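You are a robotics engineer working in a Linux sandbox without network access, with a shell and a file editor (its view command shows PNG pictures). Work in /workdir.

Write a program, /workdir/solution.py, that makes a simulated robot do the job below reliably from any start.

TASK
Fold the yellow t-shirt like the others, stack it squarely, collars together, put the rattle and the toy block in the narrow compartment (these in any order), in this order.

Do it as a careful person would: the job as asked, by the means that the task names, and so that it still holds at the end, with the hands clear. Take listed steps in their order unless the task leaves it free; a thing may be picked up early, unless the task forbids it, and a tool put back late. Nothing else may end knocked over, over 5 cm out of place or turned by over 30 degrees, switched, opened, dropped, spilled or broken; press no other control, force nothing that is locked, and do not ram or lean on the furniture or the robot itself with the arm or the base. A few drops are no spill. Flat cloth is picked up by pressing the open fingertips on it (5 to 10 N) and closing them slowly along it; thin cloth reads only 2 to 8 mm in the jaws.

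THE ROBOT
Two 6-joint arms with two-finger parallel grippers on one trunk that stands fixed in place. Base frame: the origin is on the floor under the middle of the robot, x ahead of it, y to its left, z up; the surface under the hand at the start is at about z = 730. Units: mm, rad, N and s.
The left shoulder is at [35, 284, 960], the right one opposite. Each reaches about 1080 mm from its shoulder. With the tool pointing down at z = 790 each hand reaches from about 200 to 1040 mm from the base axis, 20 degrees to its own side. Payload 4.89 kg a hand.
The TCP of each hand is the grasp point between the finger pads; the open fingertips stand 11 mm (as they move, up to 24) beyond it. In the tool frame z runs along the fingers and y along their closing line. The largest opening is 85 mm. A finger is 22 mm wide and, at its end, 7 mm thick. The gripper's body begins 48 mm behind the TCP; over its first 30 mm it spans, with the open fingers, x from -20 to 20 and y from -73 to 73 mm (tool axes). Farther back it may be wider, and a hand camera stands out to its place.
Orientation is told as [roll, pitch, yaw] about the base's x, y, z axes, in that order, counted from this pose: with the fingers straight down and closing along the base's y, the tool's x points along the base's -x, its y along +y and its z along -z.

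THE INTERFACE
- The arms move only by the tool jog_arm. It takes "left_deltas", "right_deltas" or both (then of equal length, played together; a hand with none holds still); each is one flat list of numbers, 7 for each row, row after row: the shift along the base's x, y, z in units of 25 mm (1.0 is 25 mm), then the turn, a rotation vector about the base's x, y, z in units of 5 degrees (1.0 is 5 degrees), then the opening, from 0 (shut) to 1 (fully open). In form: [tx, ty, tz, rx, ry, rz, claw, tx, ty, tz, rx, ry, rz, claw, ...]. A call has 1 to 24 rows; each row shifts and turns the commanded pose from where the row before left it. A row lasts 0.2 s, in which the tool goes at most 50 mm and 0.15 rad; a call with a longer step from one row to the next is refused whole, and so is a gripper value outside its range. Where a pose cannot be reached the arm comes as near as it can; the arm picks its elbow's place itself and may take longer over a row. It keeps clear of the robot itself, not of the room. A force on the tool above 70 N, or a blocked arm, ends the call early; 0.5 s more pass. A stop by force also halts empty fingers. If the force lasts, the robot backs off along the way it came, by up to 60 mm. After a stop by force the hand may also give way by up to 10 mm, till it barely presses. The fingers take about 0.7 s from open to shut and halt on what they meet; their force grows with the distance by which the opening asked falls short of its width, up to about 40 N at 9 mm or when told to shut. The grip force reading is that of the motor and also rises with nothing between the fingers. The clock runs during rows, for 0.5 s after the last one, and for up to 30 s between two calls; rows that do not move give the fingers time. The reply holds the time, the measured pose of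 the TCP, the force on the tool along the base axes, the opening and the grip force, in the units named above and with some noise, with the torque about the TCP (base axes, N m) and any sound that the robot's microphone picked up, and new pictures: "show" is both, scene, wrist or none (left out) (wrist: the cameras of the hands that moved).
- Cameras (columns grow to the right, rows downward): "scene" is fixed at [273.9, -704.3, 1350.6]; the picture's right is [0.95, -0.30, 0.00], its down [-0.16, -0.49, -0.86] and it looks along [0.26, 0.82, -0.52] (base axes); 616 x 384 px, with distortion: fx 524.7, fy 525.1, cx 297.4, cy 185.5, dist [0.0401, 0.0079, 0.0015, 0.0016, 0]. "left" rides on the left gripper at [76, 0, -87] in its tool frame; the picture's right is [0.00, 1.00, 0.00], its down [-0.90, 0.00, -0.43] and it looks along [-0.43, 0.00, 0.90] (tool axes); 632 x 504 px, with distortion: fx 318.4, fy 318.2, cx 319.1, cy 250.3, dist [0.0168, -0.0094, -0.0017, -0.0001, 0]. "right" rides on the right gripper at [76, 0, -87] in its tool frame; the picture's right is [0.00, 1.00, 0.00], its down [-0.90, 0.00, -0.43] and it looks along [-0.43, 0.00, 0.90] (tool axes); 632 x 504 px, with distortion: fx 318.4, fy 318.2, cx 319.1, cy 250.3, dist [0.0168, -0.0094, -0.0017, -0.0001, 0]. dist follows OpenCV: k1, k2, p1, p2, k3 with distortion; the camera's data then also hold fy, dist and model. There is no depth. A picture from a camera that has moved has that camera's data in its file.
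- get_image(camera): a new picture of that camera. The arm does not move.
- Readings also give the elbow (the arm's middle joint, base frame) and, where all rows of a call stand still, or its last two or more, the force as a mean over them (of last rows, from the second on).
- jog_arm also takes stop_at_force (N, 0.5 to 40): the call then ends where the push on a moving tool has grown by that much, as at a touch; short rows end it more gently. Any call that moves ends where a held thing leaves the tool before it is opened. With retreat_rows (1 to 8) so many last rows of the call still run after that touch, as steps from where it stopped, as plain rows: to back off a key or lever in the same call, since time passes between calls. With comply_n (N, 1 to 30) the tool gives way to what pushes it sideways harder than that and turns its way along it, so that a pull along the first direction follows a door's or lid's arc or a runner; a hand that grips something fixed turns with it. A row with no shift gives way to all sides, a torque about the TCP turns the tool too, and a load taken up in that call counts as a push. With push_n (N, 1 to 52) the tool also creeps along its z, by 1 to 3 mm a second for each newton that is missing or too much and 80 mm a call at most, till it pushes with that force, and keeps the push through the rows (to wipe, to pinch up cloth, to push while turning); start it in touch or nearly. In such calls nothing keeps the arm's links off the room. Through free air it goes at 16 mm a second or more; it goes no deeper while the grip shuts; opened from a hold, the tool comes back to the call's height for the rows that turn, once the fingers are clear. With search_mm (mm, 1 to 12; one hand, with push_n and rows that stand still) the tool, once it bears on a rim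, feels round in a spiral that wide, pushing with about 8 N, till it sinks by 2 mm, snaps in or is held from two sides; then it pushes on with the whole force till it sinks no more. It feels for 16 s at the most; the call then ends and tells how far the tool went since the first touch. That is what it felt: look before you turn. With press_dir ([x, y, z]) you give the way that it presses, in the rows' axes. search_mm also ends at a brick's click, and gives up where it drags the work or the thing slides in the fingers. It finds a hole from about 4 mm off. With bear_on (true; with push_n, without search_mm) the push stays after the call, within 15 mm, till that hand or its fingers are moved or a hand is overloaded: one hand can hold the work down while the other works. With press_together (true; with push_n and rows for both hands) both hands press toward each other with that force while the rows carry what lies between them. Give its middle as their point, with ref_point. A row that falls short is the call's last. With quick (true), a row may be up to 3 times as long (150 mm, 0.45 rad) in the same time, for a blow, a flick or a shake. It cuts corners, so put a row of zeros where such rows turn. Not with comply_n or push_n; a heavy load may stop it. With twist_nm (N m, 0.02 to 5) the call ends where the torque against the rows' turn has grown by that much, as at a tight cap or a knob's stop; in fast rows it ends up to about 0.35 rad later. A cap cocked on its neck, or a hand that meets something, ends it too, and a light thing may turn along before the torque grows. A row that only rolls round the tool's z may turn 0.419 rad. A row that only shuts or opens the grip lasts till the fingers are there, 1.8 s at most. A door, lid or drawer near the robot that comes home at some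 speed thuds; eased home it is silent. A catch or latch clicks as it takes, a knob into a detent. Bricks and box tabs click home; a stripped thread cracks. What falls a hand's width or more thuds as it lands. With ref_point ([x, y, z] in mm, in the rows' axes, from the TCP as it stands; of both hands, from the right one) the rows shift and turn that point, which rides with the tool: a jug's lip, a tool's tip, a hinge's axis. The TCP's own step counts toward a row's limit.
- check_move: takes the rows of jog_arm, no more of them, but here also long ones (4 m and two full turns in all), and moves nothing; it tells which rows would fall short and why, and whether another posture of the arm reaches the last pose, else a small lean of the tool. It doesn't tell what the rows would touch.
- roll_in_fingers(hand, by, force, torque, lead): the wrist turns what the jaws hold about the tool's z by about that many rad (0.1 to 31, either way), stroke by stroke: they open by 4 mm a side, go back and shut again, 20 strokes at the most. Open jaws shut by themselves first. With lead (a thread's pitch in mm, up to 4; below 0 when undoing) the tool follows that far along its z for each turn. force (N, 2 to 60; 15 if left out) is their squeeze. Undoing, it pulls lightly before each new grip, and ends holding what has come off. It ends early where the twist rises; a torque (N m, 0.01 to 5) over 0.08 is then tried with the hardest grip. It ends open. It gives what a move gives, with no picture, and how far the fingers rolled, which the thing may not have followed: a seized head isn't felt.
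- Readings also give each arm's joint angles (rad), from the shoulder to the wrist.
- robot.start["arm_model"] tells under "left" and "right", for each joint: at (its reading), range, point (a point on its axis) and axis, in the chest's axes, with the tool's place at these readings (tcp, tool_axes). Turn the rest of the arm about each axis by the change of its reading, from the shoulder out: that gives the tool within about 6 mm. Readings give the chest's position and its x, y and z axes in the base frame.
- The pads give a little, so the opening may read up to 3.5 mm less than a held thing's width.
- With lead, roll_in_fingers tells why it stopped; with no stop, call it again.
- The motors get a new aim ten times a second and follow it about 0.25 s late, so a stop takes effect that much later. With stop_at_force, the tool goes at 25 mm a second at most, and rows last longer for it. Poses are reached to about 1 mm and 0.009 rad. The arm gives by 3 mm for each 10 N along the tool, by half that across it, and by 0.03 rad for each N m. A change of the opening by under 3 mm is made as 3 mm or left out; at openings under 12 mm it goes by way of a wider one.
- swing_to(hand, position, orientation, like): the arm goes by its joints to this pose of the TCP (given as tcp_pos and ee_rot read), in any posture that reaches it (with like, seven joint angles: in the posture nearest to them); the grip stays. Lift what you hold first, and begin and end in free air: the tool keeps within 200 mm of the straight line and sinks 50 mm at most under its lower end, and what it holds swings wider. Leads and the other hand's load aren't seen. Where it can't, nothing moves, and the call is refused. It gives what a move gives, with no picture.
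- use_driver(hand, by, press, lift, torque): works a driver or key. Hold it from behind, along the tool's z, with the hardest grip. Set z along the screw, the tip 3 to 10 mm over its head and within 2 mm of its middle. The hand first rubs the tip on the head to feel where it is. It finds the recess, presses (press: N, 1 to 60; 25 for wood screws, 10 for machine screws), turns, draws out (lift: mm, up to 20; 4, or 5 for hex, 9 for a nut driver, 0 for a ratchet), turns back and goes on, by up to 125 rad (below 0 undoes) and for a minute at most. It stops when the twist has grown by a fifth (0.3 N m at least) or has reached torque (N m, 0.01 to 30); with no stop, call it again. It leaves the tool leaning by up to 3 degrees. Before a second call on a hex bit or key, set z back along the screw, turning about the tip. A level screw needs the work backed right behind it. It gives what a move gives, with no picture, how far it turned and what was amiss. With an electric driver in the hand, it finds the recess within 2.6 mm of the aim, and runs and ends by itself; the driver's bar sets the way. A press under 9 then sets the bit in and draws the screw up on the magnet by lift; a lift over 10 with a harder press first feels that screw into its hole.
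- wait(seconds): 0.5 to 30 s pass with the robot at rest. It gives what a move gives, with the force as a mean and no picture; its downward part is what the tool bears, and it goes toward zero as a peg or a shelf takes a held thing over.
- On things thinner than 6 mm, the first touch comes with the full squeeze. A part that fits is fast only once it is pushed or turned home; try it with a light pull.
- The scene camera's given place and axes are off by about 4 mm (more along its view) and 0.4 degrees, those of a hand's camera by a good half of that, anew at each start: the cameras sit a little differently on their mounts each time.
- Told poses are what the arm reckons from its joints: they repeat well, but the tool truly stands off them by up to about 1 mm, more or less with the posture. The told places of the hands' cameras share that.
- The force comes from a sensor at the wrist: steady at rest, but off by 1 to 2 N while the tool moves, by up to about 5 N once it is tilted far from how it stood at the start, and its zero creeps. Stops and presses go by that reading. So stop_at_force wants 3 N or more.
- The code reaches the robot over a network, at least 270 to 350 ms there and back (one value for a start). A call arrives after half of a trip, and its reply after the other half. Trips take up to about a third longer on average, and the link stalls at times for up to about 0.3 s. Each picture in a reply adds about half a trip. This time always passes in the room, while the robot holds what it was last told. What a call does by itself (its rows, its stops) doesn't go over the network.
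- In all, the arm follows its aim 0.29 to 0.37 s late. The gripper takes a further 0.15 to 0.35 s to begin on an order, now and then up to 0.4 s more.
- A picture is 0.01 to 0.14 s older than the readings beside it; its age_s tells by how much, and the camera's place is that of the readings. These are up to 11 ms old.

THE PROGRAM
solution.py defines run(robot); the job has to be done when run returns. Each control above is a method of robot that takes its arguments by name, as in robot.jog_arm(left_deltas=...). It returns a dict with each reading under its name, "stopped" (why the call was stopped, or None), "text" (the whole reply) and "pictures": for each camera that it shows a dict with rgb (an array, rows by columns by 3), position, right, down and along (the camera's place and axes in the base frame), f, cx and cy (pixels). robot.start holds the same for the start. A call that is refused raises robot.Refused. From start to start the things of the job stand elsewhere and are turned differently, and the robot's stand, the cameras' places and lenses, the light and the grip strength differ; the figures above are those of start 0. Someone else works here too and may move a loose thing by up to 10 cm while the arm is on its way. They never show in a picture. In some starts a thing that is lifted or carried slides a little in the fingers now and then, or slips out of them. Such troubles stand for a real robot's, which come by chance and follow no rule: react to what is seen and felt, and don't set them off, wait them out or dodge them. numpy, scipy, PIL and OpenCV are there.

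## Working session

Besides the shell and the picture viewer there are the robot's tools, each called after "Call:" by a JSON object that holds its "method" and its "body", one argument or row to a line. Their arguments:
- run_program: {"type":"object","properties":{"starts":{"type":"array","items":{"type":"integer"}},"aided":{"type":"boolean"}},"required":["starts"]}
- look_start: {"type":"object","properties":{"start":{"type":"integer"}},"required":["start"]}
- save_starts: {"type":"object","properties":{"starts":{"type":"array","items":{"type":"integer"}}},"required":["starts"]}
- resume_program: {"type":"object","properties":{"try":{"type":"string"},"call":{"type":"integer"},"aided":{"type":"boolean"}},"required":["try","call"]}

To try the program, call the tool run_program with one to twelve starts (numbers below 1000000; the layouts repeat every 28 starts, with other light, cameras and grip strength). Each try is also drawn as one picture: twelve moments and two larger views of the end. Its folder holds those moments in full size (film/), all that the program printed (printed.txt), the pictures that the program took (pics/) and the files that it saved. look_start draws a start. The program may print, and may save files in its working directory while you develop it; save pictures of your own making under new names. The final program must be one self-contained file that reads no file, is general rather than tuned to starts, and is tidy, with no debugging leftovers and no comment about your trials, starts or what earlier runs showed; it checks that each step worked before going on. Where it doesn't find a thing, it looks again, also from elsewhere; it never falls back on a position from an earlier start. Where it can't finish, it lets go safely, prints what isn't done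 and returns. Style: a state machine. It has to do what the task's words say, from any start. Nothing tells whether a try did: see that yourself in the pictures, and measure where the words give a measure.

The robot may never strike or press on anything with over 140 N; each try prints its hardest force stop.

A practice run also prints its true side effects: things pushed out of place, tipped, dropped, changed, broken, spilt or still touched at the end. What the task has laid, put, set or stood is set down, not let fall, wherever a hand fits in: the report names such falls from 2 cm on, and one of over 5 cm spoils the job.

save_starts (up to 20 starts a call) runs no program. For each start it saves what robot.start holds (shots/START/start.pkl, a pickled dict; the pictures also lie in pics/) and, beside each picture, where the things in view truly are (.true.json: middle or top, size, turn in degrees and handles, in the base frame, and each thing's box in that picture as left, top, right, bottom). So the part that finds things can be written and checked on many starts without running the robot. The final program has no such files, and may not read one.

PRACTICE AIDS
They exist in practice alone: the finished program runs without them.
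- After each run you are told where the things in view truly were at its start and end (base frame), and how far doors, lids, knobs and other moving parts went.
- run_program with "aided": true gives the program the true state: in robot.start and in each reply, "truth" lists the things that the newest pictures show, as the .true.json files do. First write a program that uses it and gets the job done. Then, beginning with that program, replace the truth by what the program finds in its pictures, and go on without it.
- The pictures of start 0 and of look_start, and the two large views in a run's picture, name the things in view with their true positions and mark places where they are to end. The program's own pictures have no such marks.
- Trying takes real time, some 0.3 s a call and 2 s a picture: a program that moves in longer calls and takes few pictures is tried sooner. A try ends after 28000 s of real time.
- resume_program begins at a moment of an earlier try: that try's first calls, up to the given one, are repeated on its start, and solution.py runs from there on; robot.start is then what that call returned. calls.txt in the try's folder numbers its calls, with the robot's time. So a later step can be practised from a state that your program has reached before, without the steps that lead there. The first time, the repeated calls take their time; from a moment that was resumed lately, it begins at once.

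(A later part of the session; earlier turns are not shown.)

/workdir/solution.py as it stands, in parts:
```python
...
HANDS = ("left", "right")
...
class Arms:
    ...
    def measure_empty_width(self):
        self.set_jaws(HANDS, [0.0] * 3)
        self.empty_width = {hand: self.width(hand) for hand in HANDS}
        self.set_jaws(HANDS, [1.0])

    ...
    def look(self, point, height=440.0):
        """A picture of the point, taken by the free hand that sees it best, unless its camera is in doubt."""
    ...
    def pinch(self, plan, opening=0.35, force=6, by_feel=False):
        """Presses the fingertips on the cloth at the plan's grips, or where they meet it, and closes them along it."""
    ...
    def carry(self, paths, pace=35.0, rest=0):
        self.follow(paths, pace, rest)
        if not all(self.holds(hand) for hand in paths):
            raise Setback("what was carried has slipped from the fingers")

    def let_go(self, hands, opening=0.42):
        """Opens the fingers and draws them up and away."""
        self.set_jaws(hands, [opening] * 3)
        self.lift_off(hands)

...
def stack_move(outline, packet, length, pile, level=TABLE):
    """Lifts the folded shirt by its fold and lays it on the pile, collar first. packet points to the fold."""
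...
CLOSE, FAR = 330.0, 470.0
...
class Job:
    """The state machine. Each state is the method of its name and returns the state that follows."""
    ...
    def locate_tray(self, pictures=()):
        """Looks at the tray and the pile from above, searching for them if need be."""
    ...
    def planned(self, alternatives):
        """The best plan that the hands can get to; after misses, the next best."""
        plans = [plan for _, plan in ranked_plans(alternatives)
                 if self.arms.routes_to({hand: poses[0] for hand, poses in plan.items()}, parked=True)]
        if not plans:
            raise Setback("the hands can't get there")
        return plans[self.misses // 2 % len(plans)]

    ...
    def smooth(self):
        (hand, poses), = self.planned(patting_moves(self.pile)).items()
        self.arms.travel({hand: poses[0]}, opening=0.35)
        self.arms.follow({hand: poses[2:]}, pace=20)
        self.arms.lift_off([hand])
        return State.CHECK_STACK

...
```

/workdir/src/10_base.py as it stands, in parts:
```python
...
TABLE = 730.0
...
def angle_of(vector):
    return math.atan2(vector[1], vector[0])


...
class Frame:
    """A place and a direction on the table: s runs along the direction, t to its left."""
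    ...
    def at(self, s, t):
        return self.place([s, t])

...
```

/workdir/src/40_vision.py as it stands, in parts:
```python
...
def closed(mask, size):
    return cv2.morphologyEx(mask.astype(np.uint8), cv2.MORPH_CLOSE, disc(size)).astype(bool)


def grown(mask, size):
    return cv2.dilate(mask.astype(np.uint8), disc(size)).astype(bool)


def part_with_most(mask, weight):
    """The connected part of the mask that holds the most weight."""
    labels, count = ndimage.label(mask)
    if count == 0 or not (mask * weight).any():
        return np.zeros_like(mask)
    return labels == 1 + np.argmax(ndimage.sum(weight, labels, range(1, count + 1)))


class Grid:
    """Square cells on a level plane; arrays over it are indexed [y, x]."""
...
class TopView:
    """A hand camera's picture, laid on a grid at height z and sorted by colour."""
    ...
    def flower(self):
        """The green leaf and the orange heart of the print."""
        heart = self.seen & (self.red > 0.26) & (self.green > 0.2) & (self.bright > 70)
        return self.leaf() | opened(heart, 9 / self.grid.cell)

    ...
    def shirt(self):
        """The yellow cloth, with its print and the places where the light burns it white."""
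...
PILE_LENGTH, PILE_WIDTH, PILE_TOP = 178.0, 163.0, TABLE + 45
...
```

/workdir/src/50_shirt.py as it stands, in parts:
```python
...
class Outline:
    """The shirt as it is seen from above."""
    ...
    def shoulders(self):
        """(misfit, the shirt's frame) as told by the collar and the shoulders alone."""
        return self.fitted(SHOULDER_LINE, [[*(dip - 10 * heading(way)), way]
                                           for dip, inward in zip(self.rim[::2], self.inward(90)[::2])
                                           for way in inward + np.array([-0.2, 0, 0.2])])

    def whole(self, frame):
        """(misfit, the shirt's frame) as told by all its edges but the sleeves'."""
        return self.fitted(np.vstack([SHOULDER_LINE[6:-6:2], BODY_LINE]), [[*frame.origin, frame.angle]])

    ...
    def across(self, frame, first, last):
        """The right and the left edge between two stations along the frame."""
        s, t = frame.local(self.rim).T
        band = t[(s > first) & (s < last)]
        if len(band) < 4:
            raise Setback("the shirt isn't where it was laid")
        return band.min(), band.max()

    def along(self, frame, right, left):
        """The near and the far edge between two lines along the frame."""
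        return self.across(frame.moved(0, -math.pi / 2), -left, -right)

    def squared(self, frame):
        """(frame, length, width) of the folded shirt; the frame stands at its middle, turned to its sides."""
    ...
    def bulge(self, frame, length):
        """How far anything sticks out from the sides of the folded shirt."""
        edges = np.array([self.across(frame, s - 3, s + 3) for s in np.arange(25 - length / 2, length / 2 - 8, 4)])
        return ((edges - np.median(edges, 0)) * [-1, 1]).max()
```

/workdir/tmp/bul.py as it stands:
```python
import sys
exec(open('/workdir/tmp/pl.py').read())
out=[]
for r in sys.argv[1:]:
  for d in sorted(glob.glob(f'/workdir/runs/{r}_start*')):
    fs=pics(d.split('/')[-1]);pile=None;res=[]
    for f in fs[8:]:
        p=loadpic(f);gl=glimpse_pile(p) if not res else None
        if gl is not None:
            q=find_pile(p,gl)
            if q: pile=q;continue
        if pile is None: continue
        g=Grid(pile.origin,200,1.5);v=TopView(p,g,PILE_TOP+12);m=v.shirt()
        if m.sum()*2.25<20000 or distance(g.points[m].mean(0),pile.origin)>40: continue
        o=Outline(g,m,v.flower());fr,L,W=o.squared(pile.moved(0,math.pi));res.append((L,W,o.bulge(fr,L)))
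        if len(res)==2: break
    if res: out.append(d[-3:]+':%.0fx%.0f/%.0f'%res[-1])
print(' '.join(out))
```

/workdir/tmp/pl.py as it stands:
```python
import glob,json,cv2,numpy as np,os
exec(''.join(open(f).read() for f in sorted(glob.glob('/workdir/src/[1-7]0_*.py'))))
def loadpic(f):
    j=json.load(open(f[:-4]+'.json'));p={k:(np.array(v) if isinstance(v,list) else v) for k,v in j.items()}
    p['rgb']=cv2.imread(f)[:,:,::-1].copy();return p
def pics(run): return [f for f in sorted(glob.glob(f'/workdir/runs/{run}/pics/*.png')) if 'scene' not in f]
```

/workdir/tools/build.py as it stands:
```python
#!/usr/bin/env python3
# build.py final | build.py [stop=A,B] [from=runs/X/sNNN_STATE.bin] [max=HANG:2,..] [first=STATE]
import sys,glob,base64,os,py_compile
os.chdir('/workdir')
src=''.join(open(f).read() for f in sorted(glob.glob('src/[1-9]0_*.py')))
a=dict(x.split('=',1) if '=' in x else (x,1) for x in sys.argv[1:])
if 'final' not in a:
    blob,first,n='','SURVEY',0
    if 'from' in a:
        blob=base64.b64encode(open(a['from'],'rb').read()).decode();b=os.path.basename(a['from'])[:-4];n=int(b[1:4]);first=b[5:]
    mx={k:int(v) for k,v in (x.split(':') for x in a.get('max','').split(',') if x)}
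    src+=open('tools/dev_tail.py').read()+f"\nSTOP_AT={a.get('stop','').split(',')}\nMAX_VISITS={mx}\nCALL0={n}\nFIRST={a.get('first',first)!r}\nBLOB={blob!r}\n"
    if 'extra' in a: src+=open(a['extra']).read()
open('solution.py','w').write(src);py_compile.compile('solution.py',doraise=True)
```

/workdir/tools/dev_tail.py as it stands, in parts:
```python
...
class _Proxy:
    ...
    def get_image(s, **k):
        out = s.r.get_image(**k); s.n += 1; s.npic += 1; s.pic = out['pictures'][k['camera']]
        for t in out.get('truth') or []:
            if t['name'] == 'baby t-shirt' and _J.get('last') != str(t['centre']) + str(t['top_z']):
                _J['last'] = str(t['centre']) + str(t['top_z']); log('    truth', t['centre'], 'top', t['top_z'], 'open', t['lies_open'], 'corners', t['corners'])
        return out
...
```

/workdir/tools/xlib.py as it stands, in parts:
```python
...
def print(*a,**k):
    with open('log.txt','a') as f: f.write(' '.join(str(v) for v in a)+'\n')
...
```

View /workdir/tmp/b.png

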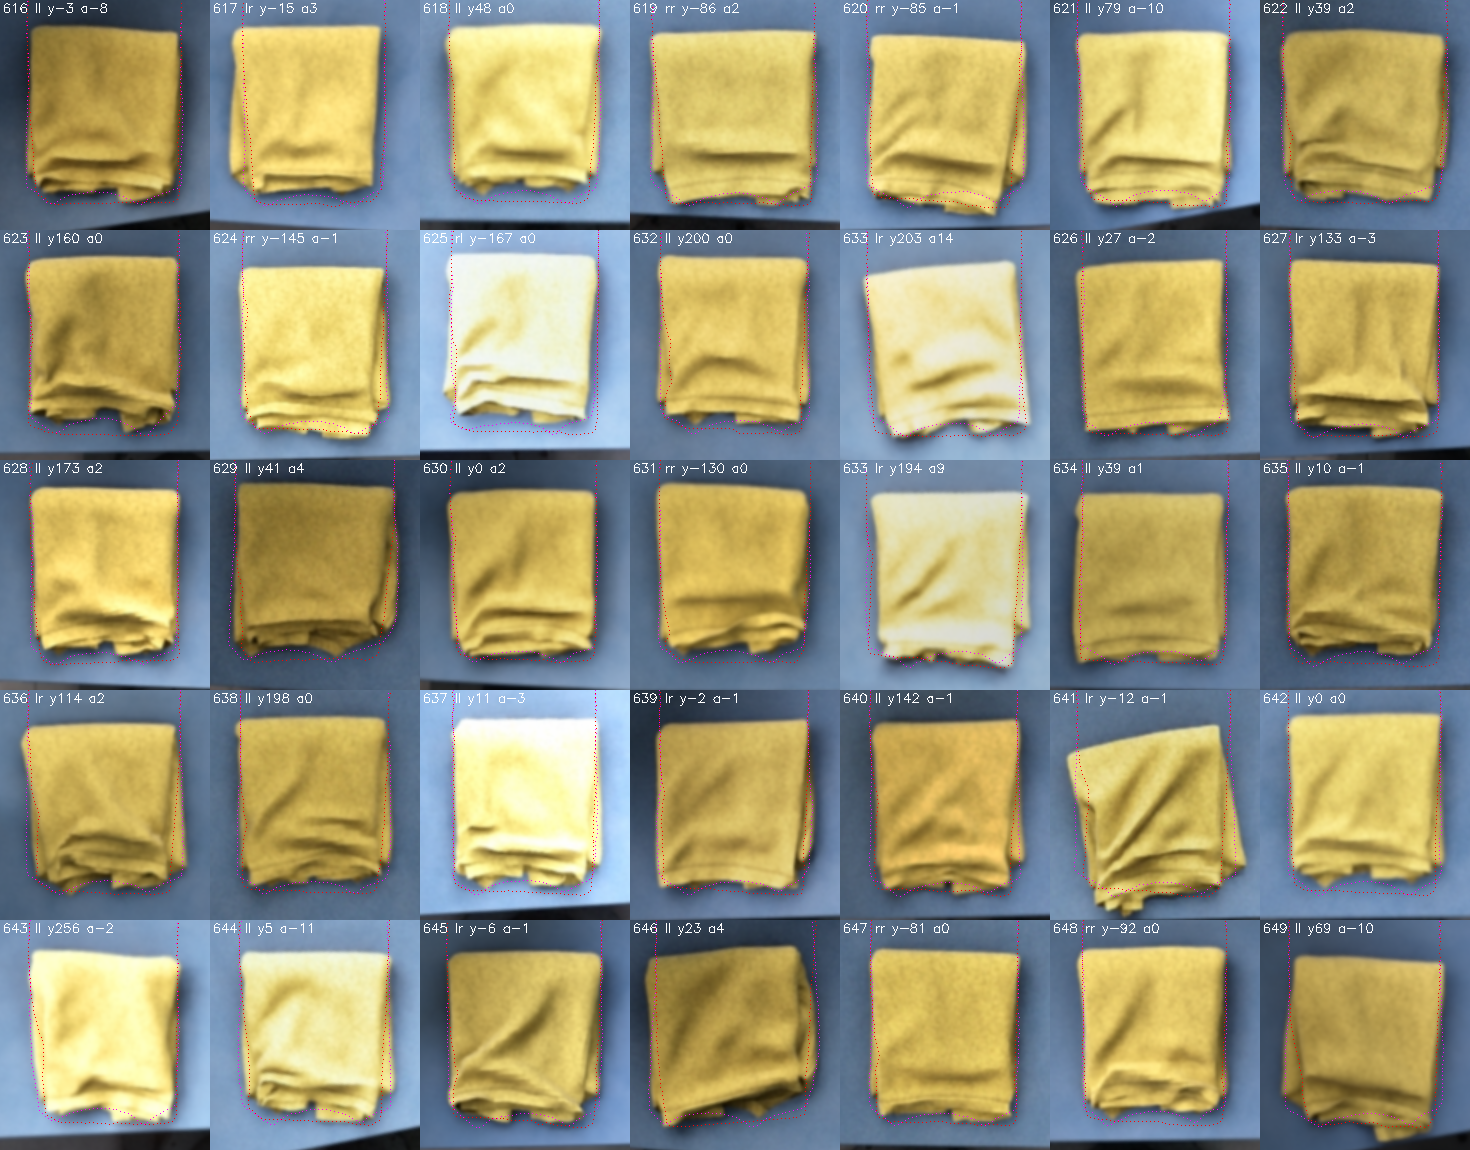

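```bash
cd /workdir && cat > tmp/seq6.py <<'E'
import sys
exec(open('/workdir/tmp/pl.py').read())
import multiprocessing as mp,pickle
cv2.setNumThreads(1)
def one(r):
  try:
    seq=[]
    for f in pics(r):
        if int(f.split('/')[-1][:3])<50: continue
        p=loadpic(f)
        if p['position'][2]<1080: continue
        v=TopView(p,Grid((600,50),(450,650),4.0));m=v.shirt()
        if m.sum()<900 or (grown(m,5)&~v.seen).sum()>6: continue
        seq.append((f,p,v.grid.points[m].mean(0),m.sum()*16,(v.flower()&m).sum()))
    i=max(k for k,s in enumerate(seq) if 42000<s[3]<58000 and s[4]<3)
    def ol(k,z):
        g=Grid(seq[k][2],330,1.5);w=TopView(seq[k][1],g,TABLE+z);m=w.shirt();return Outline(g,part_with_most(closed(m,5),m),w.flower())
    j=max(k for k in range(i) if seq[k][3]>88000)
    fo=ol(j,3);_,sh=fo.shoulders();_,sh=fo.whole(sh)
    so=ol(i,3)
    strip,L,W=so.squared(sh)
    flat=fo.across(sh,320,335)
    E=[so.across(sh,a,b) for a,b in ((50,110),(160,190),(230,260),(315,335))]
    po=ol(i+1,12);pk,pl,pw=po.squared(Frame(*strip.at(-85,0),strip.angle))
    fr=[po.along(strip,t-8,t+8)[1] for t in (-55,55)]
    k=min(k for k in range(i+2,len(seq)) if seq[k][4]>=3)
    fin=ol(k+1,PILE_TOP+12-TABLE);best=min((fin.squared(Frame(*fin.centre,np.pi+a)) for a in (0,)),key=lambda x:x[2])
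    return r,flat,E,np.degrees(strip.angle-sh.angle),pl,pw,np.degrees(pk.angle-strip.angle),np.degrees((fr[1]-fr[0])/110),best[1],best[2],seq[j][0][-5],seq[i][0][-5]
  except Exception as e: return None
rs=[r.split('/')[-1] for b in sys.argv[1:] for r in sorted(glob.glob(f'/workdir/runs/{b}_start*'))]
with mp.Pool(2) as P: R=[x for x in P.map(one,rs) if x is not None]
pickle.dump(R,open('/workdir/tmp/seq6.pkl','wb'))
print(len(R),'flat hem',np.mean([r[1] for r in R],0).round(1),np.std([r[1] for r in R],0).round(1))
print('strip edges mean\n',np.mean([r[2] for r in R],0).round(1),'\nsd\n',np.std([r[2] for r in R],0).round(1))
A=np.array([r[3:10] for r in R]);print('stripturn pl pw pkturn foldtilt finL finW');print(A.mean(0).round(1),A.std(0).round(1));print(np.corrcoef(A.T)[-1].round(2))
for r in sorted(R,key=lambda r:-r[9])[:14]: print(r[0],np.round(r[2]).astype(int).tolist(),np.round(r[3:10]).astype(int))
E
timeout 570 python3 tmp/seq6.py 049 050 051 053 058 059 060
```

```text
41 flat hem [-127.8  126.6] [2.3 2.2]
strip edges mean
 [[-75.   76.7]
 [-74.6  75.7]
 [-73.5  73.9]
 [-70.9  69.8]] 
sd
 [[8.1 5.9]
 [6.  4.9]
 [4.7 5.2]
 [4.8 6.1]]
stripturn pl pw pkturn foldtilt finL finW
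[ -0.3 172.7 152.9   1.2   0.3 186.1 163.2] [1.6 3.7 5.9 1.8 1.8 5.  8.6]
[ 0.28  0.15  0.6   0.43 -0.28  0.44  1.  ]
059_start633 [[-71, 88], [-73, 84], [-72, 80], [-70, 76]] [ -2 175 155   2   1 191 185]
058_start633 [[-71, 84], [-68, 87], [-66, 88], [-67, 86]] [  2 169 153   6  -4 191 182]
051_start528 [[-67, 84], [-70, 83], [-72, 81], [-75, 71]] [ -2 173 155   2   0 188 178]
058_start622 [[-89, 78], [-87, 79], [-81, 80], [-75, 77]] [  2 173 167   1   1 183 178]
053_start549 [[-93, 64], [-86, 70], [-76, 70], [-62, 70]] [  4 176 161   2   1 198 173]
053_start605 [[-72, 82], [-73, 75], [-72, 64], [-69, 62]] [ -3 175 153   4  -2 186 173]
049_start526 [[-76, 69], [-76, 73], [-78, 74], [-75, 74]] [  1 174 153   0   2 194 172]
051_start554 [[-69, 81], [-71, 79], [-71, 76], [-68, 75]] [ -1 173 153   3  -3 191 172]
058_start616 [[-82, 74], [-78, 78], [-75, 78], [-70, 75]] [  2 177 154  -2   3 183 172]
060_start646 [[-106, 62], [-97, 66], [-86, 72], [-74, 71]] [  5 172 171   5  -5 185 170]
059_start636 [[-82, 76], [-79, 74], [-77, 71], [-70, 66]] [  0 171 157   5  -1 197 170]
060_start639 [[-76, 80], [-75, 75], [-75, 72], [-74, 67]] [ -2 168 160   1  -1 185 168]
049_start524 [[-76, 78], [-74, 78], [-75, 76], [-73, 73]] [  0 181 157   2   0 184 167]
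058_start618 [[-75, 77], [-74, 77], [-72, 73], [-65, 71]] [  0 169 156   2  -2 189 167]
```

```bash
cd /workdir && python3 - <<'E'
s=open('tmp/seq6.py').read()
s=s.replace("""    j=max(k for k in range(i) if seq[k][3]>88000)
    fo=ol(j,3);_,sh=fo.shoulders();_,sh=fo.whole(sh)
    so=ol(i,3)
""","""    j=i;so=ol(i,3);pts=so.points-so.centre;u=np.linalg.svd(pts[::20],full_matrices=False)[2][0];u*=np.sign(u[0])
    sh,L,W=so.squared(Frame(*so.centre,angle_of(u)));sh=Frame(*sh.at(-L/2,0),sh.angle)
""").replace("flat=fo.across(sh,320,335)","flat=(L,W)").replace("np.degrees(strip.angle-sh.angle)","po.bulge(pk,pl)").replace("except Exception as e: return None","except Exception as e: print(r,repr(e)[:50]);return None").replace('stripturn','bulge')
s=s.replace("print(r[0],np.round(r[2]).astype(int).tolist(),","print(r[0],np.round(r[1]).astype(int),np.round(r[2]).astype(int).tolist(),")
s+="print('turned',[(r[0],round(r[6]),round(r[7]),round(r[9])) for r in R if abs(r[6])>4.5 or abs(r[7])>4.5])\n"
open('tmp/seq7.py','w').write(s)
E
timeout 570 python3 tmp/seq7.py 049 050 051 053 058 059 060
```

```text
050_start513 IndexError('list index out of range')
050_start515 IndexError('list index out of range')
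050_start516 IndexError('list index out of range')
050_start523 IndexError('list index out of range')
050_start525 IndexError('list index out of range')
050_start527 IndexError('list index out of range')
051_start529 IndexError('list index out of range')
051_start530 IndexError('list index out of range')
051_start533 IndexError('list index out of range')
051_start546 IndexError('list index out of range')
053_start585 IndexError('list index out of range')
058_start617 IndexError('list index out of range')
058_start619 IndexError('list index out of range')
058_start620 IndexError('list index out of range')
058_start621 IndexError('list index out of range')
059_start635 IndexError('list index out of range')
059_start637 ValueError('max() iterable argument is empty')
060_start637 IndexError('list index out of range')
060_start640 IndexError('list index out of range')
060_start641 IndexError('list index out of range')
060_start642 IndexError('list index out of range')
049_start505 IndexError('list index out of range')
049_start507 IndexError('list index out of range')
049_start508 IndexError('list index out of range')
049_start509 IndexError('list index out of range')
049_start510 IndexError('list index out of range')
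051_start549 ValueError('max() iterable argument is empty')
051_start551 IndexError('list index out of range')
053_start563 IndexError('list index out of range')
053_start567 IndexError('list index out of range')
053_start572 IndexError('list index out of range')
059_start627 IndexError('list index out of range')
059_start628 IndexError('list index out of range')
059_start629 IndexError('list index out of range')
059_start630 IndexError('list index out of range')
059_start631 IndexError('list index out of range')
060_start645 IndexError('list index out of range')
060_start647 IndexError('list index out of range')
060_start648 IndexError('list index out of range')
060_start649 IndexError('list index out of range')
44 flat hem [350.9 152.8] [2.4 5.8]
strip edges mean
 [[-75.7  75.5]
 [-74.6  75.2]
 [-73.2  73.2]
 [-70.3  69.9]] 
sd
 [[3.2 3.1]
 [2.6 2.5]
 [2.6 2.6]
 [4.2 3.4]]
bulge pl pw pkturn foldtilt finL finW
[  2.1 172.7 152.7   1.3   0.2 186.1 163. ] [0.7 3.6 5.8 1.8 1.8 5.  8.8]
[ 0.19  0.13  0.6   0.4  -0.21  0.43  1.  ]
059_start633 [356 158] [[-79, 79], [-78, 78], [-76, 76], [-70, 76]] [  3 175 155   2   1 191 185]
058_start633 [354 159] [[-78, 77], [-78, 78], [-77, 77], [-81, 73]] [  2 169 153   6  -4 191 182]
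051_start528 [351 155] [[-75, 75], [-76, 77], [-76, 76], [-76, 69]] [  2 173 155   2   0 188 178]
058_start622 [349 168] [[-84, 84], [-83, 82], [-79, 81], [-77, 75]] [  2 173 167   1   1 183 178]
050_start514 [355 154] [[-77, 76], [-74, 77], [-72, 71], [-70, 63]] [  3 172 153   3  -1 185 176]
053_start549 [350 161] [[-81, 80], [-77, 76], [-72, 73], [-63, 66]] [  3 176 161   2   1 198 173]
053_start605 [354 153] [[-76, 76], [-73, 73], [-68, 69], [-62, 69]] [  2 175 153   4  -2 186 173]
049_start526 [353 153] [[-73, 73], [-74, 76], [-77, 76], [-74, 75]] [  3 174 153   0   2 194 172]
051_start554 [346 150] [[-75, 74], [-75, 75], [-74, 73], [-68, 75]] [  2 173 153   3  -3 191 172]
058_start616 [350 157] [[-79, 78], [-77, 78], [-76, 76], [-75, 71]] [  1 177 154  -2   3 183 172]
060_start646 [355 171] [[-85, 84], [-81, 79], [-76, 79], [-72, 74]] [  3 172 171   5  -4 185 170]
059_start636 [351 157] [[-78, 79], [-76, 77], [-74, 73], [-67, 68]] [  3 171 157   5  -1 197 170]
060_start639 [350 156] [[-78, 78], [-74, 75], [-73, 73], [-70, 72]] [  2 168 160   1  -1 185 168]
049_start524 [352 154] [[-77, 77], [-75, 77], [-76, 75], [-73, 72]] [  1 181 157   2   0 184 167]
turned [('050_start522', 1, 5, 157), ('058_start633', 6, -4, 182), ('059_start636', 5, -1, 170), ('060_start646', 5, -4, 170)]
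```

```bash
cd /workdir && cat tmp/bul.py | tail -16; sed -i 's/fin=ol(k+1,PILE_TOP/fin=ol(min(k+1,len(seq)-1),PILE_TOP/' tmp/seq7.py; timeout 570 python3 tmp/seq7.py 049 050 051 053 058 059 060 | cut -c1-400
```

```text
out=[]
for r in sys.argv[1:]:
  for d in sorted(glob.glob(f'/workdir/runs/{r}_start*')):
    fs=pics(d.split('/')[-1]);pile=None;res=[]
    for f in fs[8:]:
        p=loadpic(f);gl=glimpse_pile(p) if not res else None
        if gl is not None:
            q=find_pile(p,gl)
            if q: pile=q;continue
        if pile is None: continue
        g=Grid(pile.origin,200,1.5);v=TopView(p,g,PILE_TOP+12);m=v.shirt()
        if m.sum()*2.25<20000 or distance(g.points[m].mean(0),pile.origin)>40: continue
        o=Outline(g,m,v.flower());fr,L,W=o.squared(pile.moved(0,math.pi));res.append((L,W,o.bulge(fr,L)))
        if len(res)==2: break
    if res: out.append(d[-3:]+':%.0fx%.0f/%.0f'%res[-1])
print(' '.join(out))
82 flat hem [351.4 153.5] [2.9 6.1]
strip edges mean
 [[-76.2  75.9]
 [-75.   75.6]
 [-73.7  73.6]
 [-70.6  70.1]] 
sd
 [[3.2 3.2]
 [2.7 2.7]
 [2.7 2.8]
 [4.  3.5]]
bulge pl pw pkturn foldtilt finL finW
[  2.2 172.8 153.7   1.1   0.2 186.  163.2] [0.9 3.6 5.8 2.1 2.  4.7 8.8]
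[-0.06  0.23  0.58  0.4  -0.25  0.32  1.  ]
060_start641 [355 161] [[-80, 80], [-76, 78], [-73, 73], [-67, 71]] [  2 176 158  11  -9 186 189]
059_start633 [356 158] [[-79, 79], [-78, 78], [-76, 76], [-70, 76]] [  3 175 155   2   1 191 185]
058_start633 [354 159] [[-78, 77], [-78, 78], [-77, 77], [-81, 73]] [  2 169 153   6  -4 191 182]
053_start567 [344 166] [[-83, 82], [-80, 83], [-79, 78], [-78, 69]] [  3 171 166   2  -1 190 179]
059_start627 [356 151] [[-75, 75], [-74, 75], [-75, 75], [-74, 68]] [  2 179 150   0   2 185 179]
051_start528 [351 155] [[-75, 75], [-76, 77], [-76, 76], [-76, 69]] [  2 173 155   2   0 188 178]
058_start622 [349 168] [[-84, 84], [-83, 82], [-79, 81], [-77, 75]] [  2 173 167   1   1 183 178]
050_start514 [355 154] [[-77, 76], [-74, 77], [-72, 71], [-70, 63]] [  3 172 153   3  -1 185 176]
058_start619 [353 168] [[-84, 83], [-81, 83], [-79, 78], [-76, 71]] [  1 175 166   0  -1 184 174]
053_start549 [350 161] [[-81, 80], [-77, 76], [-72, 73], [-63, 66]] [  3 176 161   2   1 198 173]
053_start605 [354 153] [[-76, 76], [-73, 73], [-68, 69], [-62, 69]] [  2 175 153   4  -2 186 173]
049_start526 [353 153] [[-73, 73], [-74, 76], [-77, 76], [-74, 75]] [  3 174 153   0   2 194 172]
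051_start554 [346 150] [[-75, 74], [-75, 75], [-74, 73], [-68, 75]] [  2 173 153   3  -3 191 172]
060_start640 [353 151] [[-75, 74], [-73, 75], [-72, 71], [-66, 70]] [  2 176 150   2  -1 187 172]
turned [('050_start522', 1, 5, 157), ('058_start633', 6, -4, 182), ('059_start636', 5, -1, 170), ('060_start641', 11, -9, 189), ('060_start646', 5, -4, 170), ('060_start649', -5, 3, 164)]
```

```bash
cd /workdir && for r in 059_start627 060_start640 059_start633 060_start641; do echo $r; paste <(grep get_image runs/$r/calls.txt | cut -d' ' -f1,2) <(ls runs/$r/pics | grep png | grep -v ^000) | sed -n 8,22p | tr '\n' '|'; echo; done; sed -n 1,112p src/30_motion.py
```

```text
059_start627
35 87.3	047_left.png|37 89.5	049_left.png|48 125.2	065_left.png|59 153.2	080_left.png|70 182.5	094_left.png|81 218.5	108_right.png|83 222.2	110_right.png|102 286.0	133_right.png|104 288.0	136_right.png|106 290.1	138_right.png|109 298.1	141_left.png|111 300.8	143_left.png|118 315.7	151_right.png|121 323.8	155_left.png|124 334.1	158_right.png|
060_start640
35 101.1	050_left.png|46 138.5	065_left.png|57 169.1	079_left.png|68 207.5	093_left.png|79 246.8	107_left.png|82 254.1	110_right.png|100 324.8	133_right.png|102 327.2	135_right.png|104 329.5	137_right.png|107 338.3	140_left.png|109 340.9	143_left.png|120 377.8	155_right.png|122 380.4	157_right.png|124 384.5	160_right.png|130 397.4	166_right.png|
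059_start633
34 88.4	047_left.png|44 117.2	061_right.png|55 156.8	076_left.png|66 185.5	090_left.png|77 222.7	104_left.png|88 260.0	118_right.png|90 263.9	120_right.png|101 293.1	133_right.png|120 363.1	156_right.png|122 365.4	158_right.png|124 367.8	160_right.png|127 375.2	163_left.png|129 378.3	165_left.png|138 400.0	175_right.png|141 407.9	179_left.png|
060_start641
42 107.2	058_right.png|53 150.0	073_right.png|64 181.4	087_right.png|75 214.2	101_left.png|86 249.5	115_right.png|88 252.6	117_right.png|99 287.5	130_right.png|117 351.7	152_right.png|119 353.7	154_right.png|121 355.9	156_right.png|124 364.2	159_left.png|126 366.8	161_left.png|134 385.5	170_right.png|137 394.5	174_left.png|139 399.9	176_left.png|
# ---------------------------------------------------------------- driving the arms

class Arms:
    """Moves the hands through poses and keeps the newest readings."""

    def __init__(self, robot):
        self.robot, self.reading = robot, robot.start
        self.opening = {hand: min(1.0, self.width(hand) / 84) if self.width(hand) > 10 else 0.0 for hand in HANDS}
        self.empty_width = dict.fromkeys(HANDS, 0.4)
        self.doubted_camera = None

    def width(self, hand):
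        return self.reading[f"{hand}_gripper_width"]

    def holds(self, hand):
        return self.opening[hand] == 0 and self.width(hand) > self.empty_width[hand] + 0.55

    def measure_empty_width(self):
        self.set_jaws(HANDS, [0.0] * 3)
        self.empty_width = {hand: self.width(hand) for hand in HANDS}
        self.set_jaws(HANDS, [1.0])

    def pose(self, hand):
        turn = Rotation.from_euler("xyz", self.reading[f"{hand}_ee_rot"]).as_matrix()
        level = -turn[:2, 2]
        size = np.linalg.norm(level)
        lean = level * math.atan2(size, turn[2, 2]) / max(size, 1e-9)
        yaw = angle_of((turn_of(np.r_[0, 0, 0, 0, lean]).T @ turn)[:2, 0])
        joints = self.reading[f"{hand}_joint angles"]
        rough = SIDE[hand] * (joints[6] - joints[0])
        return np.r_[self.reading[f"{hand}_tcp_pos"], rough + wrap(yaw - rough), lean]

    def jog(self, rows, **options):
        """Plays the rows. Returns True if a touch that was asked for ended them."""
        count = len(next(iter(rows.values())))
        for first in range(0, count, 24):
            deltas = {f"{hand}_deltas": np.ravel(some[first:first + 24]).tolist() for hand, some in rows.items()}
            try:
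                self.reading = self.robot.jog_arm(**deltas, **options)
            except self.robot.Refused as refusal:
                raise Setback(f"a move was refused: {refusal}") from refusal
            if self.reading["stopped"]:
                if "stop_at_force" in options:
                    return True
                raise Setback(f"a move was stopped: {self.reading['stopped']}")
        return False

    def follow(self, paths, pace=45.0, rest=0, **options):
        """Takes the hands together through their lists of poses, at most pace mm a row."""
        here = {hand: self.pose(hand) for hand in paths}
        rows = {hand: [] for hand in paths}
        for goals in zip(*paths.values()):
            count = max(steps_between(here[hand], goal, pace) for hand, goal in zip(paths, goals))
            for hand, goal in zip(paths, goals):
                for pose in np.linspace(here[hand], goal, count + 1)[1:]:
                    turn = Rotation.from_matrix(turn_of(pose) @ turn_of(here[hand]).T).as_rotvec()
                    rows[hand].append([*(pose[:3] - here[hand][:3]) / 25, *turn / rad(5), self.opening[hand]])
                    here[hand] = pose
        for hand in paths:
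            rows[hand] += [[0] * 6 + [self.opening[hand]]] * rest
        touched = self.jog(rows, **options)
        if not touched and any(np.linalg.norm(self.pose(hand)[:3] - here[hand][:3]) > 15 for hand in paths):
            raise Setback("a hand fell short of its aim")
        return touched

    def set_jaws(self, hands, openings, **options):
        for hand in hands:
            self.opening[hand] = openings[-1]
        self.jog({hand: [[0] * 6 + [opening] for opening in openings] for hand in hands}, **options)

    def routes_to(self, goals, parked=False):
        """[(hand, way points)] in an order that works, from where the hands are or with the free ones parked."""
        for order in itertools.permutations(goals):
            here = {hand: PARKED[hand] if parked and not self.holds(hand) else self.pose(hand) for hand in HANDS}
            routes = []
            for hand in order:
                routes.append((hand, free_route(hand, here[hand], goals[hand], here[OTHER[hand]])))
                here[hand] = goals[hand]
            if all(route for _, route in routes):
                return routes
        return None

    def travel(self, goals, opening=None):
        """Brings the hands, one after the other, through free air to their goals; an idle hand is parked."""
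        self.park([hand for hand in HANDS if hand not in goals and not self.holds(hand)])
        routes = self.routes_to(goals)
        if routes is None:
            self.park([hand for hand in HANDS if not self.holds(hand)])
            routes = self.routes_to(goals)
        if routes is None:
            raise Setback("there is no free way for a hand")
        for hand, route in routes:
            if opening is not None:
                self.opening[hand] = opening
            self.follow({hand: route})

    def park(self, hands):
        """Takes these hands out of the way, and with them another free hand that bars their way."""
        for group in (hands, [hand for hand in HANDS if hand in hands or not self.holds(hand)]):
            away = [hand for hand in group if np.abs((self.pose(hand) - PARKED[hand]) * [1, 1, 1, 50, 50, 50]).max() > 10]
            routes = self.routes_to({hand: PARKED[hand] for hand in away})
            if routes is not None:
                for hand, route in routes:
                    self.follow({hand: route})
                return

    def picture(self, hand):
        """A picture from the hand's camera; its fingers must be wide open."""
        if self.width(hand) < 82:
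            self.set_jaws([hand], [1.0, 1.0])
        return self.robot.get_image(camera=hand)["pictures"][hand]
```

```bash
cd /workdir && cat > tmp/e6.py <<'E'


def tell(robot, tag, cams=("scene",)):
    for cam in cams:
        r = robot.get_image(camera=cam)
        for t in r.get("truth", []):
            if t.get("name", "") == "baby t-shirt":
                print(tag, cam, {k: np.round(v).astype(int).tolist() for k, v in t.items() if k not in ("name", "box") and not isinstance(v, (str, dict))})
                return
    print(tag, "unseen")


def run(robot):
    job = Job(robot); job.arms.measure_empty_width()
    job.shirt, job.shirt_at, job.shirt_level = Frame(0, 0, 0), np.array(PACKET_AT, float), TABLE
    job.pile = Frame(*PILE_AT, 0)
    packet, length = job.packet(); tell(robot, "table", ("left", "right")); print(packet.origin, packet.angle, length)
    job.locate_tray(); print(job.pile.origin, job.pile.angle)
    plan = job.planned(stack_move(job.outline, packet, length, job.pile))
    for h, p in plan.items(): print(h, np.round(np.array(p) * [1, 1, 1, 57, 57, 57]).astype(int).tolist())
    job.arms.pinch(plan, opening=0.45, force=7); tell(robot, "pinched")
    for k in range(2, 10):
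        job.arms.carry({hand: poses[k:k + 1] for hand, poses in plan.items()}, pace=30 if k < 6 else 25, rest=5 if k == 5 else 0)
        tell(robot, f"stop{k}", ("scene", "left"))
        if k in (4, 5, 7): robot.get_image(camera="right"); robot.get_image(camera="left")
    job.arms.let_go(HANDS, 0.45); tell(robot, "laid")
    job.smooth(); job.arms.look(job.pile.origin + (50, 0), FAR); tell(robot, "smoothed", ("right",))
E
python3 tools/build.py final; (cat tmp/e6.py; echo "PACKET_AT,PILE_AT=(330,140),(666,-238)") >> solution.py; python3 - <<'E'
exec(open('/workdir/tmp/pl.py').read())
for f in ['060_start640/pics/107_left','059_start627/pics/108_right','060_start641/pics/115_right','059_start633/pics/118_right']:
    p=loadpic(f'/workdir/runs/{f}.png');v=TopView(p,Grid((600,50),(450,650),4.0),TABLE+12);print(f,v.grid.points[v.shirt()].mean(0))
E
cat shots/1001/pics/000_scene.true.json | head -c 900
```

```text
060_start640/pics/107_left [402.17380026 142.49805447]
059_start627/pics/108_right [348.33612363 138.66838377]
060_start641/pics/115_right [494.35522201 -11.68230144]
059_start633/pics/118_right [330.67052023 172.42646114]
{"time_s": 0.0, "things": [{"name": "baby t-shirt", "centre": [517.0, -337.0, 753.0], "corners": [[562.0, -438.0, 738.0], [584.0, -281.0, 732.0], [464.0, -263.0, 738.0], [412.0, -362.0, 733.0]], "top_z": 800.0, "own_corners": [[565.0, -281.0, 765.0], [568.0, -433.0, 732.0], [420.0, -352.0, 731.0], [548.0, -262.0, 757.0]], "lies_open": 0.25, "neck": [562.0, -270.0, 732.0], "box": [134, 279, 221, 370]}, {"name": "rattle", "centre": [804.0, 63.0, 748.0], "size": [36.0, 101.0, 37.0], "yaw": -26.0, "tilt": 9, "foot_top_z": [725.0, 770.0], "box": [370, 247, 407, 269]}, {"name": "narrow compartment", "top": [758.0, -215.0, 735.0], "size": [88.0, 226.0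], "yaw": -77.0}, {"name": "toy block", "centre": [940.0, 147.0, 750.0], "size": [40.0, 40.0, 40.0], "yaw": 131.0, "tilt": 0, "foot_top_z": [730.0, 770.0], "box": [446, 246, 473, 271]}, {"name": "folded baby t-shirt", "centre": [798.0, -371.0, 765.
```

```bash
cd /workdir && sed -i 's/PACKET_AT,PILE_AT=(330,140)/PACKET_AT,PILE_AT=(402,142)/' solution.py && sed -i 's/if k not in ("name", "box") and not isinstance(v, (str, dict))/if k in ("own_corners", "neck", "corners", "top_z")/' solution.py tmp/e6.py
```

```text
(no output)
```

Call:
{"method": "resume_program", "body": {
  "try": "060_start640",
  "call": 82,
  "aided": true
}}

```text
start 640: the program crashed; ended at 267 s after 5 calls; force stops 0; side effects: none; picture: runs/061_start640/film.png
truly, at the start (base frame, mm): baby t-shirt middle [405.0, -134.0, 753.0], its own corners (two of the hem, then the upper outer ends) [[458.0, -83.0, 765.0], [448.0, -234.0, 732.0], [308.0, -141.0, 731.0], [442.0, -62.0, 757.0]], the middle of its top edge [456.0, -72.0, 732.0], 25% lying open; rattle middle [908.0, -41.0, 748.0], turned -11.0 degrees; narrow compartment top [659.0, -76.0, 735.0], turned -88.0 degrees; toy block middle [914.0, 68.0, 750.0], turned 15.0 degrees; folded baby t-shirt middle [666.0, -238.0, 765.0], turned -87.0 degrees; folded baby t-shirt middle [663.0, -234.0, 745.0], turned -90.0 degrees; gift tray middle [662.0, -186.0, 743.0], turned -88.0 degrees
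truly, at the end (base frame, mm): baby t-shirt middle [412.0, 141.0, 742.0], its own corners (two of the hem, then the upper outer ends) [[320.0, 154.0, 732.0], [318.0, 128.0, 735.0], [407.0, 186.0, 740.0], [404.0, 88.0, 740.0]], the middle of its top edge [335.0, 140.0, 731.0], 26% lying open; rattle middle [908.0, -41.0, 748.0], turned -11.0 degrees; narrow compartment top [659.0, -76.0, 735.0], turned -88.0 degrees; toy block middle [914.0, 68.0, 750.0], turned 15.0 degrees; folded baby t-shirt middle [666.0, -238.0, 765.0], turned -87.0 degrees; folded baby t-shirt middle [663.0, -234.0, 745.0], turned -90.0 degrees
Traceback (most recent call last):
  File "solution.py", line 1758, in run
    packet, length = job.packet(); tell(robot, "table", ("left", "right")); print(packet.origin, packet.angle, length)
                     ~~~~~~~~~~^^
  File "solution.py", line 1622, in packet
    self.shirt, length, width = self.observe(ahead=50, thickness=12).squared(self.shirt)
                                ~~~~~~~~~~~~~~~~~~~~~~~~~~~~~~~~~~~~~~~~~~~~^^^^^^^^^^^^
  File "solution.py", line 914, in squared
    near, far = self.along(frame, -55, 55)
                ~~~~~~~~~~^^^^^^^^^^^^^^^^
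  File "solution.py", line 909, in along
    return self.across(frame.moved(0, -math.pi / 2), -left, -right)
           ~~~~~~~~~~~^^^^^^^^^^^^^^^^^^^^^^^^^^^^^^^^^^^^^^^^^^^^^
  File "solution.py", line 904, in across
    raise Setback("the shirt isn't where it was laid")
<run_path>.Setback: the shirt isn't where it was laid
```

```bash
cd /workdir && sed -i 's/Frame(0, 0, 0), np.array(PACKET_AT/Frame(*PACKET_AT, 0), np.array(PACKET_AT/' solution.py tmp/e6.py
```

```text
(no output)
```

Call:
{"method": "resume_program", "body": {
  "try": "060_start640",
  "call": 82,
  "aided": true
}}

```text
start 640: the program ran to its end; ended at 357 s after 49 calls; force stops 0; side effects: none; picture: runs/062_start640/film.png
truly, at the start (base frame, mm): baby t-shirt middle [405.0, -134.0, 753.0], its own corners (two of the hem, then the upper outer ends) [[458.0, -83.0, 765.0], [448.0, -234.0, 732.0], [308.0, -141.0, 731.0], [442.0, -62.0, 757.0]], the middle of its top edge [456.0, -72.0, 732.0], 25% lying open; rattle middle [908.0, -41.0, 748.0], turned -11.0 degrees; narrow compartment top [659.0, -76.0, 735.0], turned -88.0 degrees; toy block middle [914.0, 68.0, 750.0], turned 15.0 degrees; folded baby t-shirt middle [666.0, -238.0, 765.0], turned -87.0 degrees; folded baby t-shirt middle [663.0, -234.0, 745.0], turned -90.0 degrees; gift tray middle [662.0, -186.0, 743.0], turned -88.0 degrees
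truly, at the end (base frame, mm): baby t-shirt middle [662.0, -238.0, 787.0], its own corners (two of the hem, then the upper outer ends) [[731.0, -203.0, 780.0], [737.0, -286.0, 780.0], [686.0, -196.0, 792.0], [693.0, -286.0, 791.0]], the middle of its top edge [750.0, -232.0, 777.0], 27% lying open; rattle middle [908.0, -41.0, 748.0], turned -11.0 degrees; narrow compartment top [659.0, -76.0, 735.0], turned -88.0 degrees; toy block middle [914.0, 68.0, 750.0], turned 15.0 degrees; tealight holder middle [370.0, 750.0, 741.0], turned -90.0 degrees; folded baby t-shirt middle [666.0, -238.0, 765.0], turned -87.0 degrees; walnut block middle [485.0, 708.0, 745.0], turned -90.0 degrees; folded baby t-shirt middle [663.0, -234.0, 745.0], turned -90.0 degrees; gift tray middle [662.0, -186.0, 743.0], turned -88.0 degrees; napkin middle [413.0, 498.0, 748.0], its own corners [[438.0, 519.0, 731.0], [476.0, 453.0, 769.0], [411.0, 461.0, 781.0], [396.0, 587.0, 731.0]], 15% lying open; billy button flower middle [589.0, 673.0, 769.0], turned -90.0 degrees; pink spray rose middle [645.0, 703.0, 801.0], turned -90.0 degrees; boxwood sprig middle [643.0, 641.0, 798.0], turned -90.0 degrees; stem vase middle [590.0, 738.0, 770.0], turned -90.0 degrees; table number middle [645.0, 768.0, 788.0], turned -90.0 degrees; stem rack middle [615.0, 708.0, 745.0], turned -90.0 degrees
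98, 836, 94, 0, 0], [606, -300, 812, 94, 0, 0]]
pinched scene {'corners': [[330, 81, 744], [482, 67, 732], [478, 214, 736], [334, 205, 739]], 'top_z': 762, 'own_corners': [[333, 157, 734], [329, 125, 734], [414, 186, 740], [413, 87, 739]], 'neck': [342, 139, 732]}
stop2 scene {'corners': [[330, 81, 742], [480, 66, 755], [475, 215, 759], [337, 209, 744]], 'top_z': 781, 'own_corners': [[333, 158, 734], [329, 126, 734], [416, 186, 739], [413, 87, 741]], 'neck': [342, 140, 732]}
stop3 scene {'corners': [[398, 67, 859], [400, 207, 841], [336, 204, 749], [331, 77, 741]], 'top_z': 893, 'own_corners': [[359, 162, 733], [350, 107, 735], [391, 184, 794], [380, 86, 793]], 'neck': [366, 138, 732]}
stop4 scene {'corners': [[322, 75, 827], [379, 67, 950], [380, 206, 931], [330, 214, 841]], 'top_z': 983, 'own_corners': [[353, 173, 816], [352, 97, 815], [375, 182, 881], [364, 87, 878]], 'neck': [381, 136, 811]}
stop5 scene {'corners': [[713, -298, 830], [773, -303, 951], [771, -159, 845], [718, -165, 843]], 'top_z': 987, 'own_corners': [[744, -202, 818], [744, -276, 817], [768, -189, 884], [759, -283, 876]], 'neck': [776, -232, 814]}
stop6 scene {'corners': [[723, -299, 785], [774, -303, 851], [769, -159, 801], [721, -162, 799]], 'top_z': 943, 'own_corners': [[747, -202, 777], [750, -276, 779], [769, -189, 840], [762, -282, 833]], 'neck': [777, -232, 771]}
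stop7 scene {'corners': [[672, -309, 839], [781, -302, 762], [769, -167, 754], [661, -174, 829]], 'top_z': 877, 'own_corners': [[745, -202, 777], [750, -278, 777], [731, -194, 801], [734, -285, 804]], 'neck': [768, -236, 752]}
stop8 scene {'corners': [[622, -307, 803], [766, -302, 785], [755, -164, 776], [619, -172, 802]], 'top_z': 829, 'own_corners': [[731, -202, 779], [741, -279, 780], [699, -196, 801], [702, -287, 796]], 'neck': [758, -234, 771]}
stop9 scene {'corners': [[605, -315, 787], [744, -308, 795], [733, -155, 785], [593, -173, 778]], 'top_z': 806, 'own_corners': [[724, -202, 781], [733, -286, 784], [680, -196, 797], [690, -286, 793]], 'neck': [742, -232, 779]}
laid scene {'corners': [[596, -307, 795], [748, -309, 792], [736, -156, 783], [584, -179, 790]], 'top_z': 808, 'own_corners': [[727, -202, 780], [735, -286, 783], [685, -196, 797], [692, -286, 792]], 'neck': [746, -233, 777]}
smoothed right {'corners': [[592, -309, 790], [748, -309, 786], [739, -156, 782], [581, -178, 786]], 'top_z': 802, 'own_corners': [[731, -203, 780], [737, -286, 780], [686, -196, 792], [693, -286, 791]], 'neck': [750, -232, 777]}
```

```bash
cd /workdir && python3 tools/build.py final && cmp solution.py bak/final_2140.py && echo same; wc -l solution.py src/*.py; ls
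```

```text
same
  1741 solution.py
    74 src/10_base.py
   251 src/20_arm.py
   160 src/30_motion.py
   322 src/40_vision.py
   119 src/50_shirt.py
   187 src/60_moves.py
   628 src/70_job.py
  3482 total
__pycache__
bak
pics
runs
shots
solution.py
src
start0
tmp
tools
```

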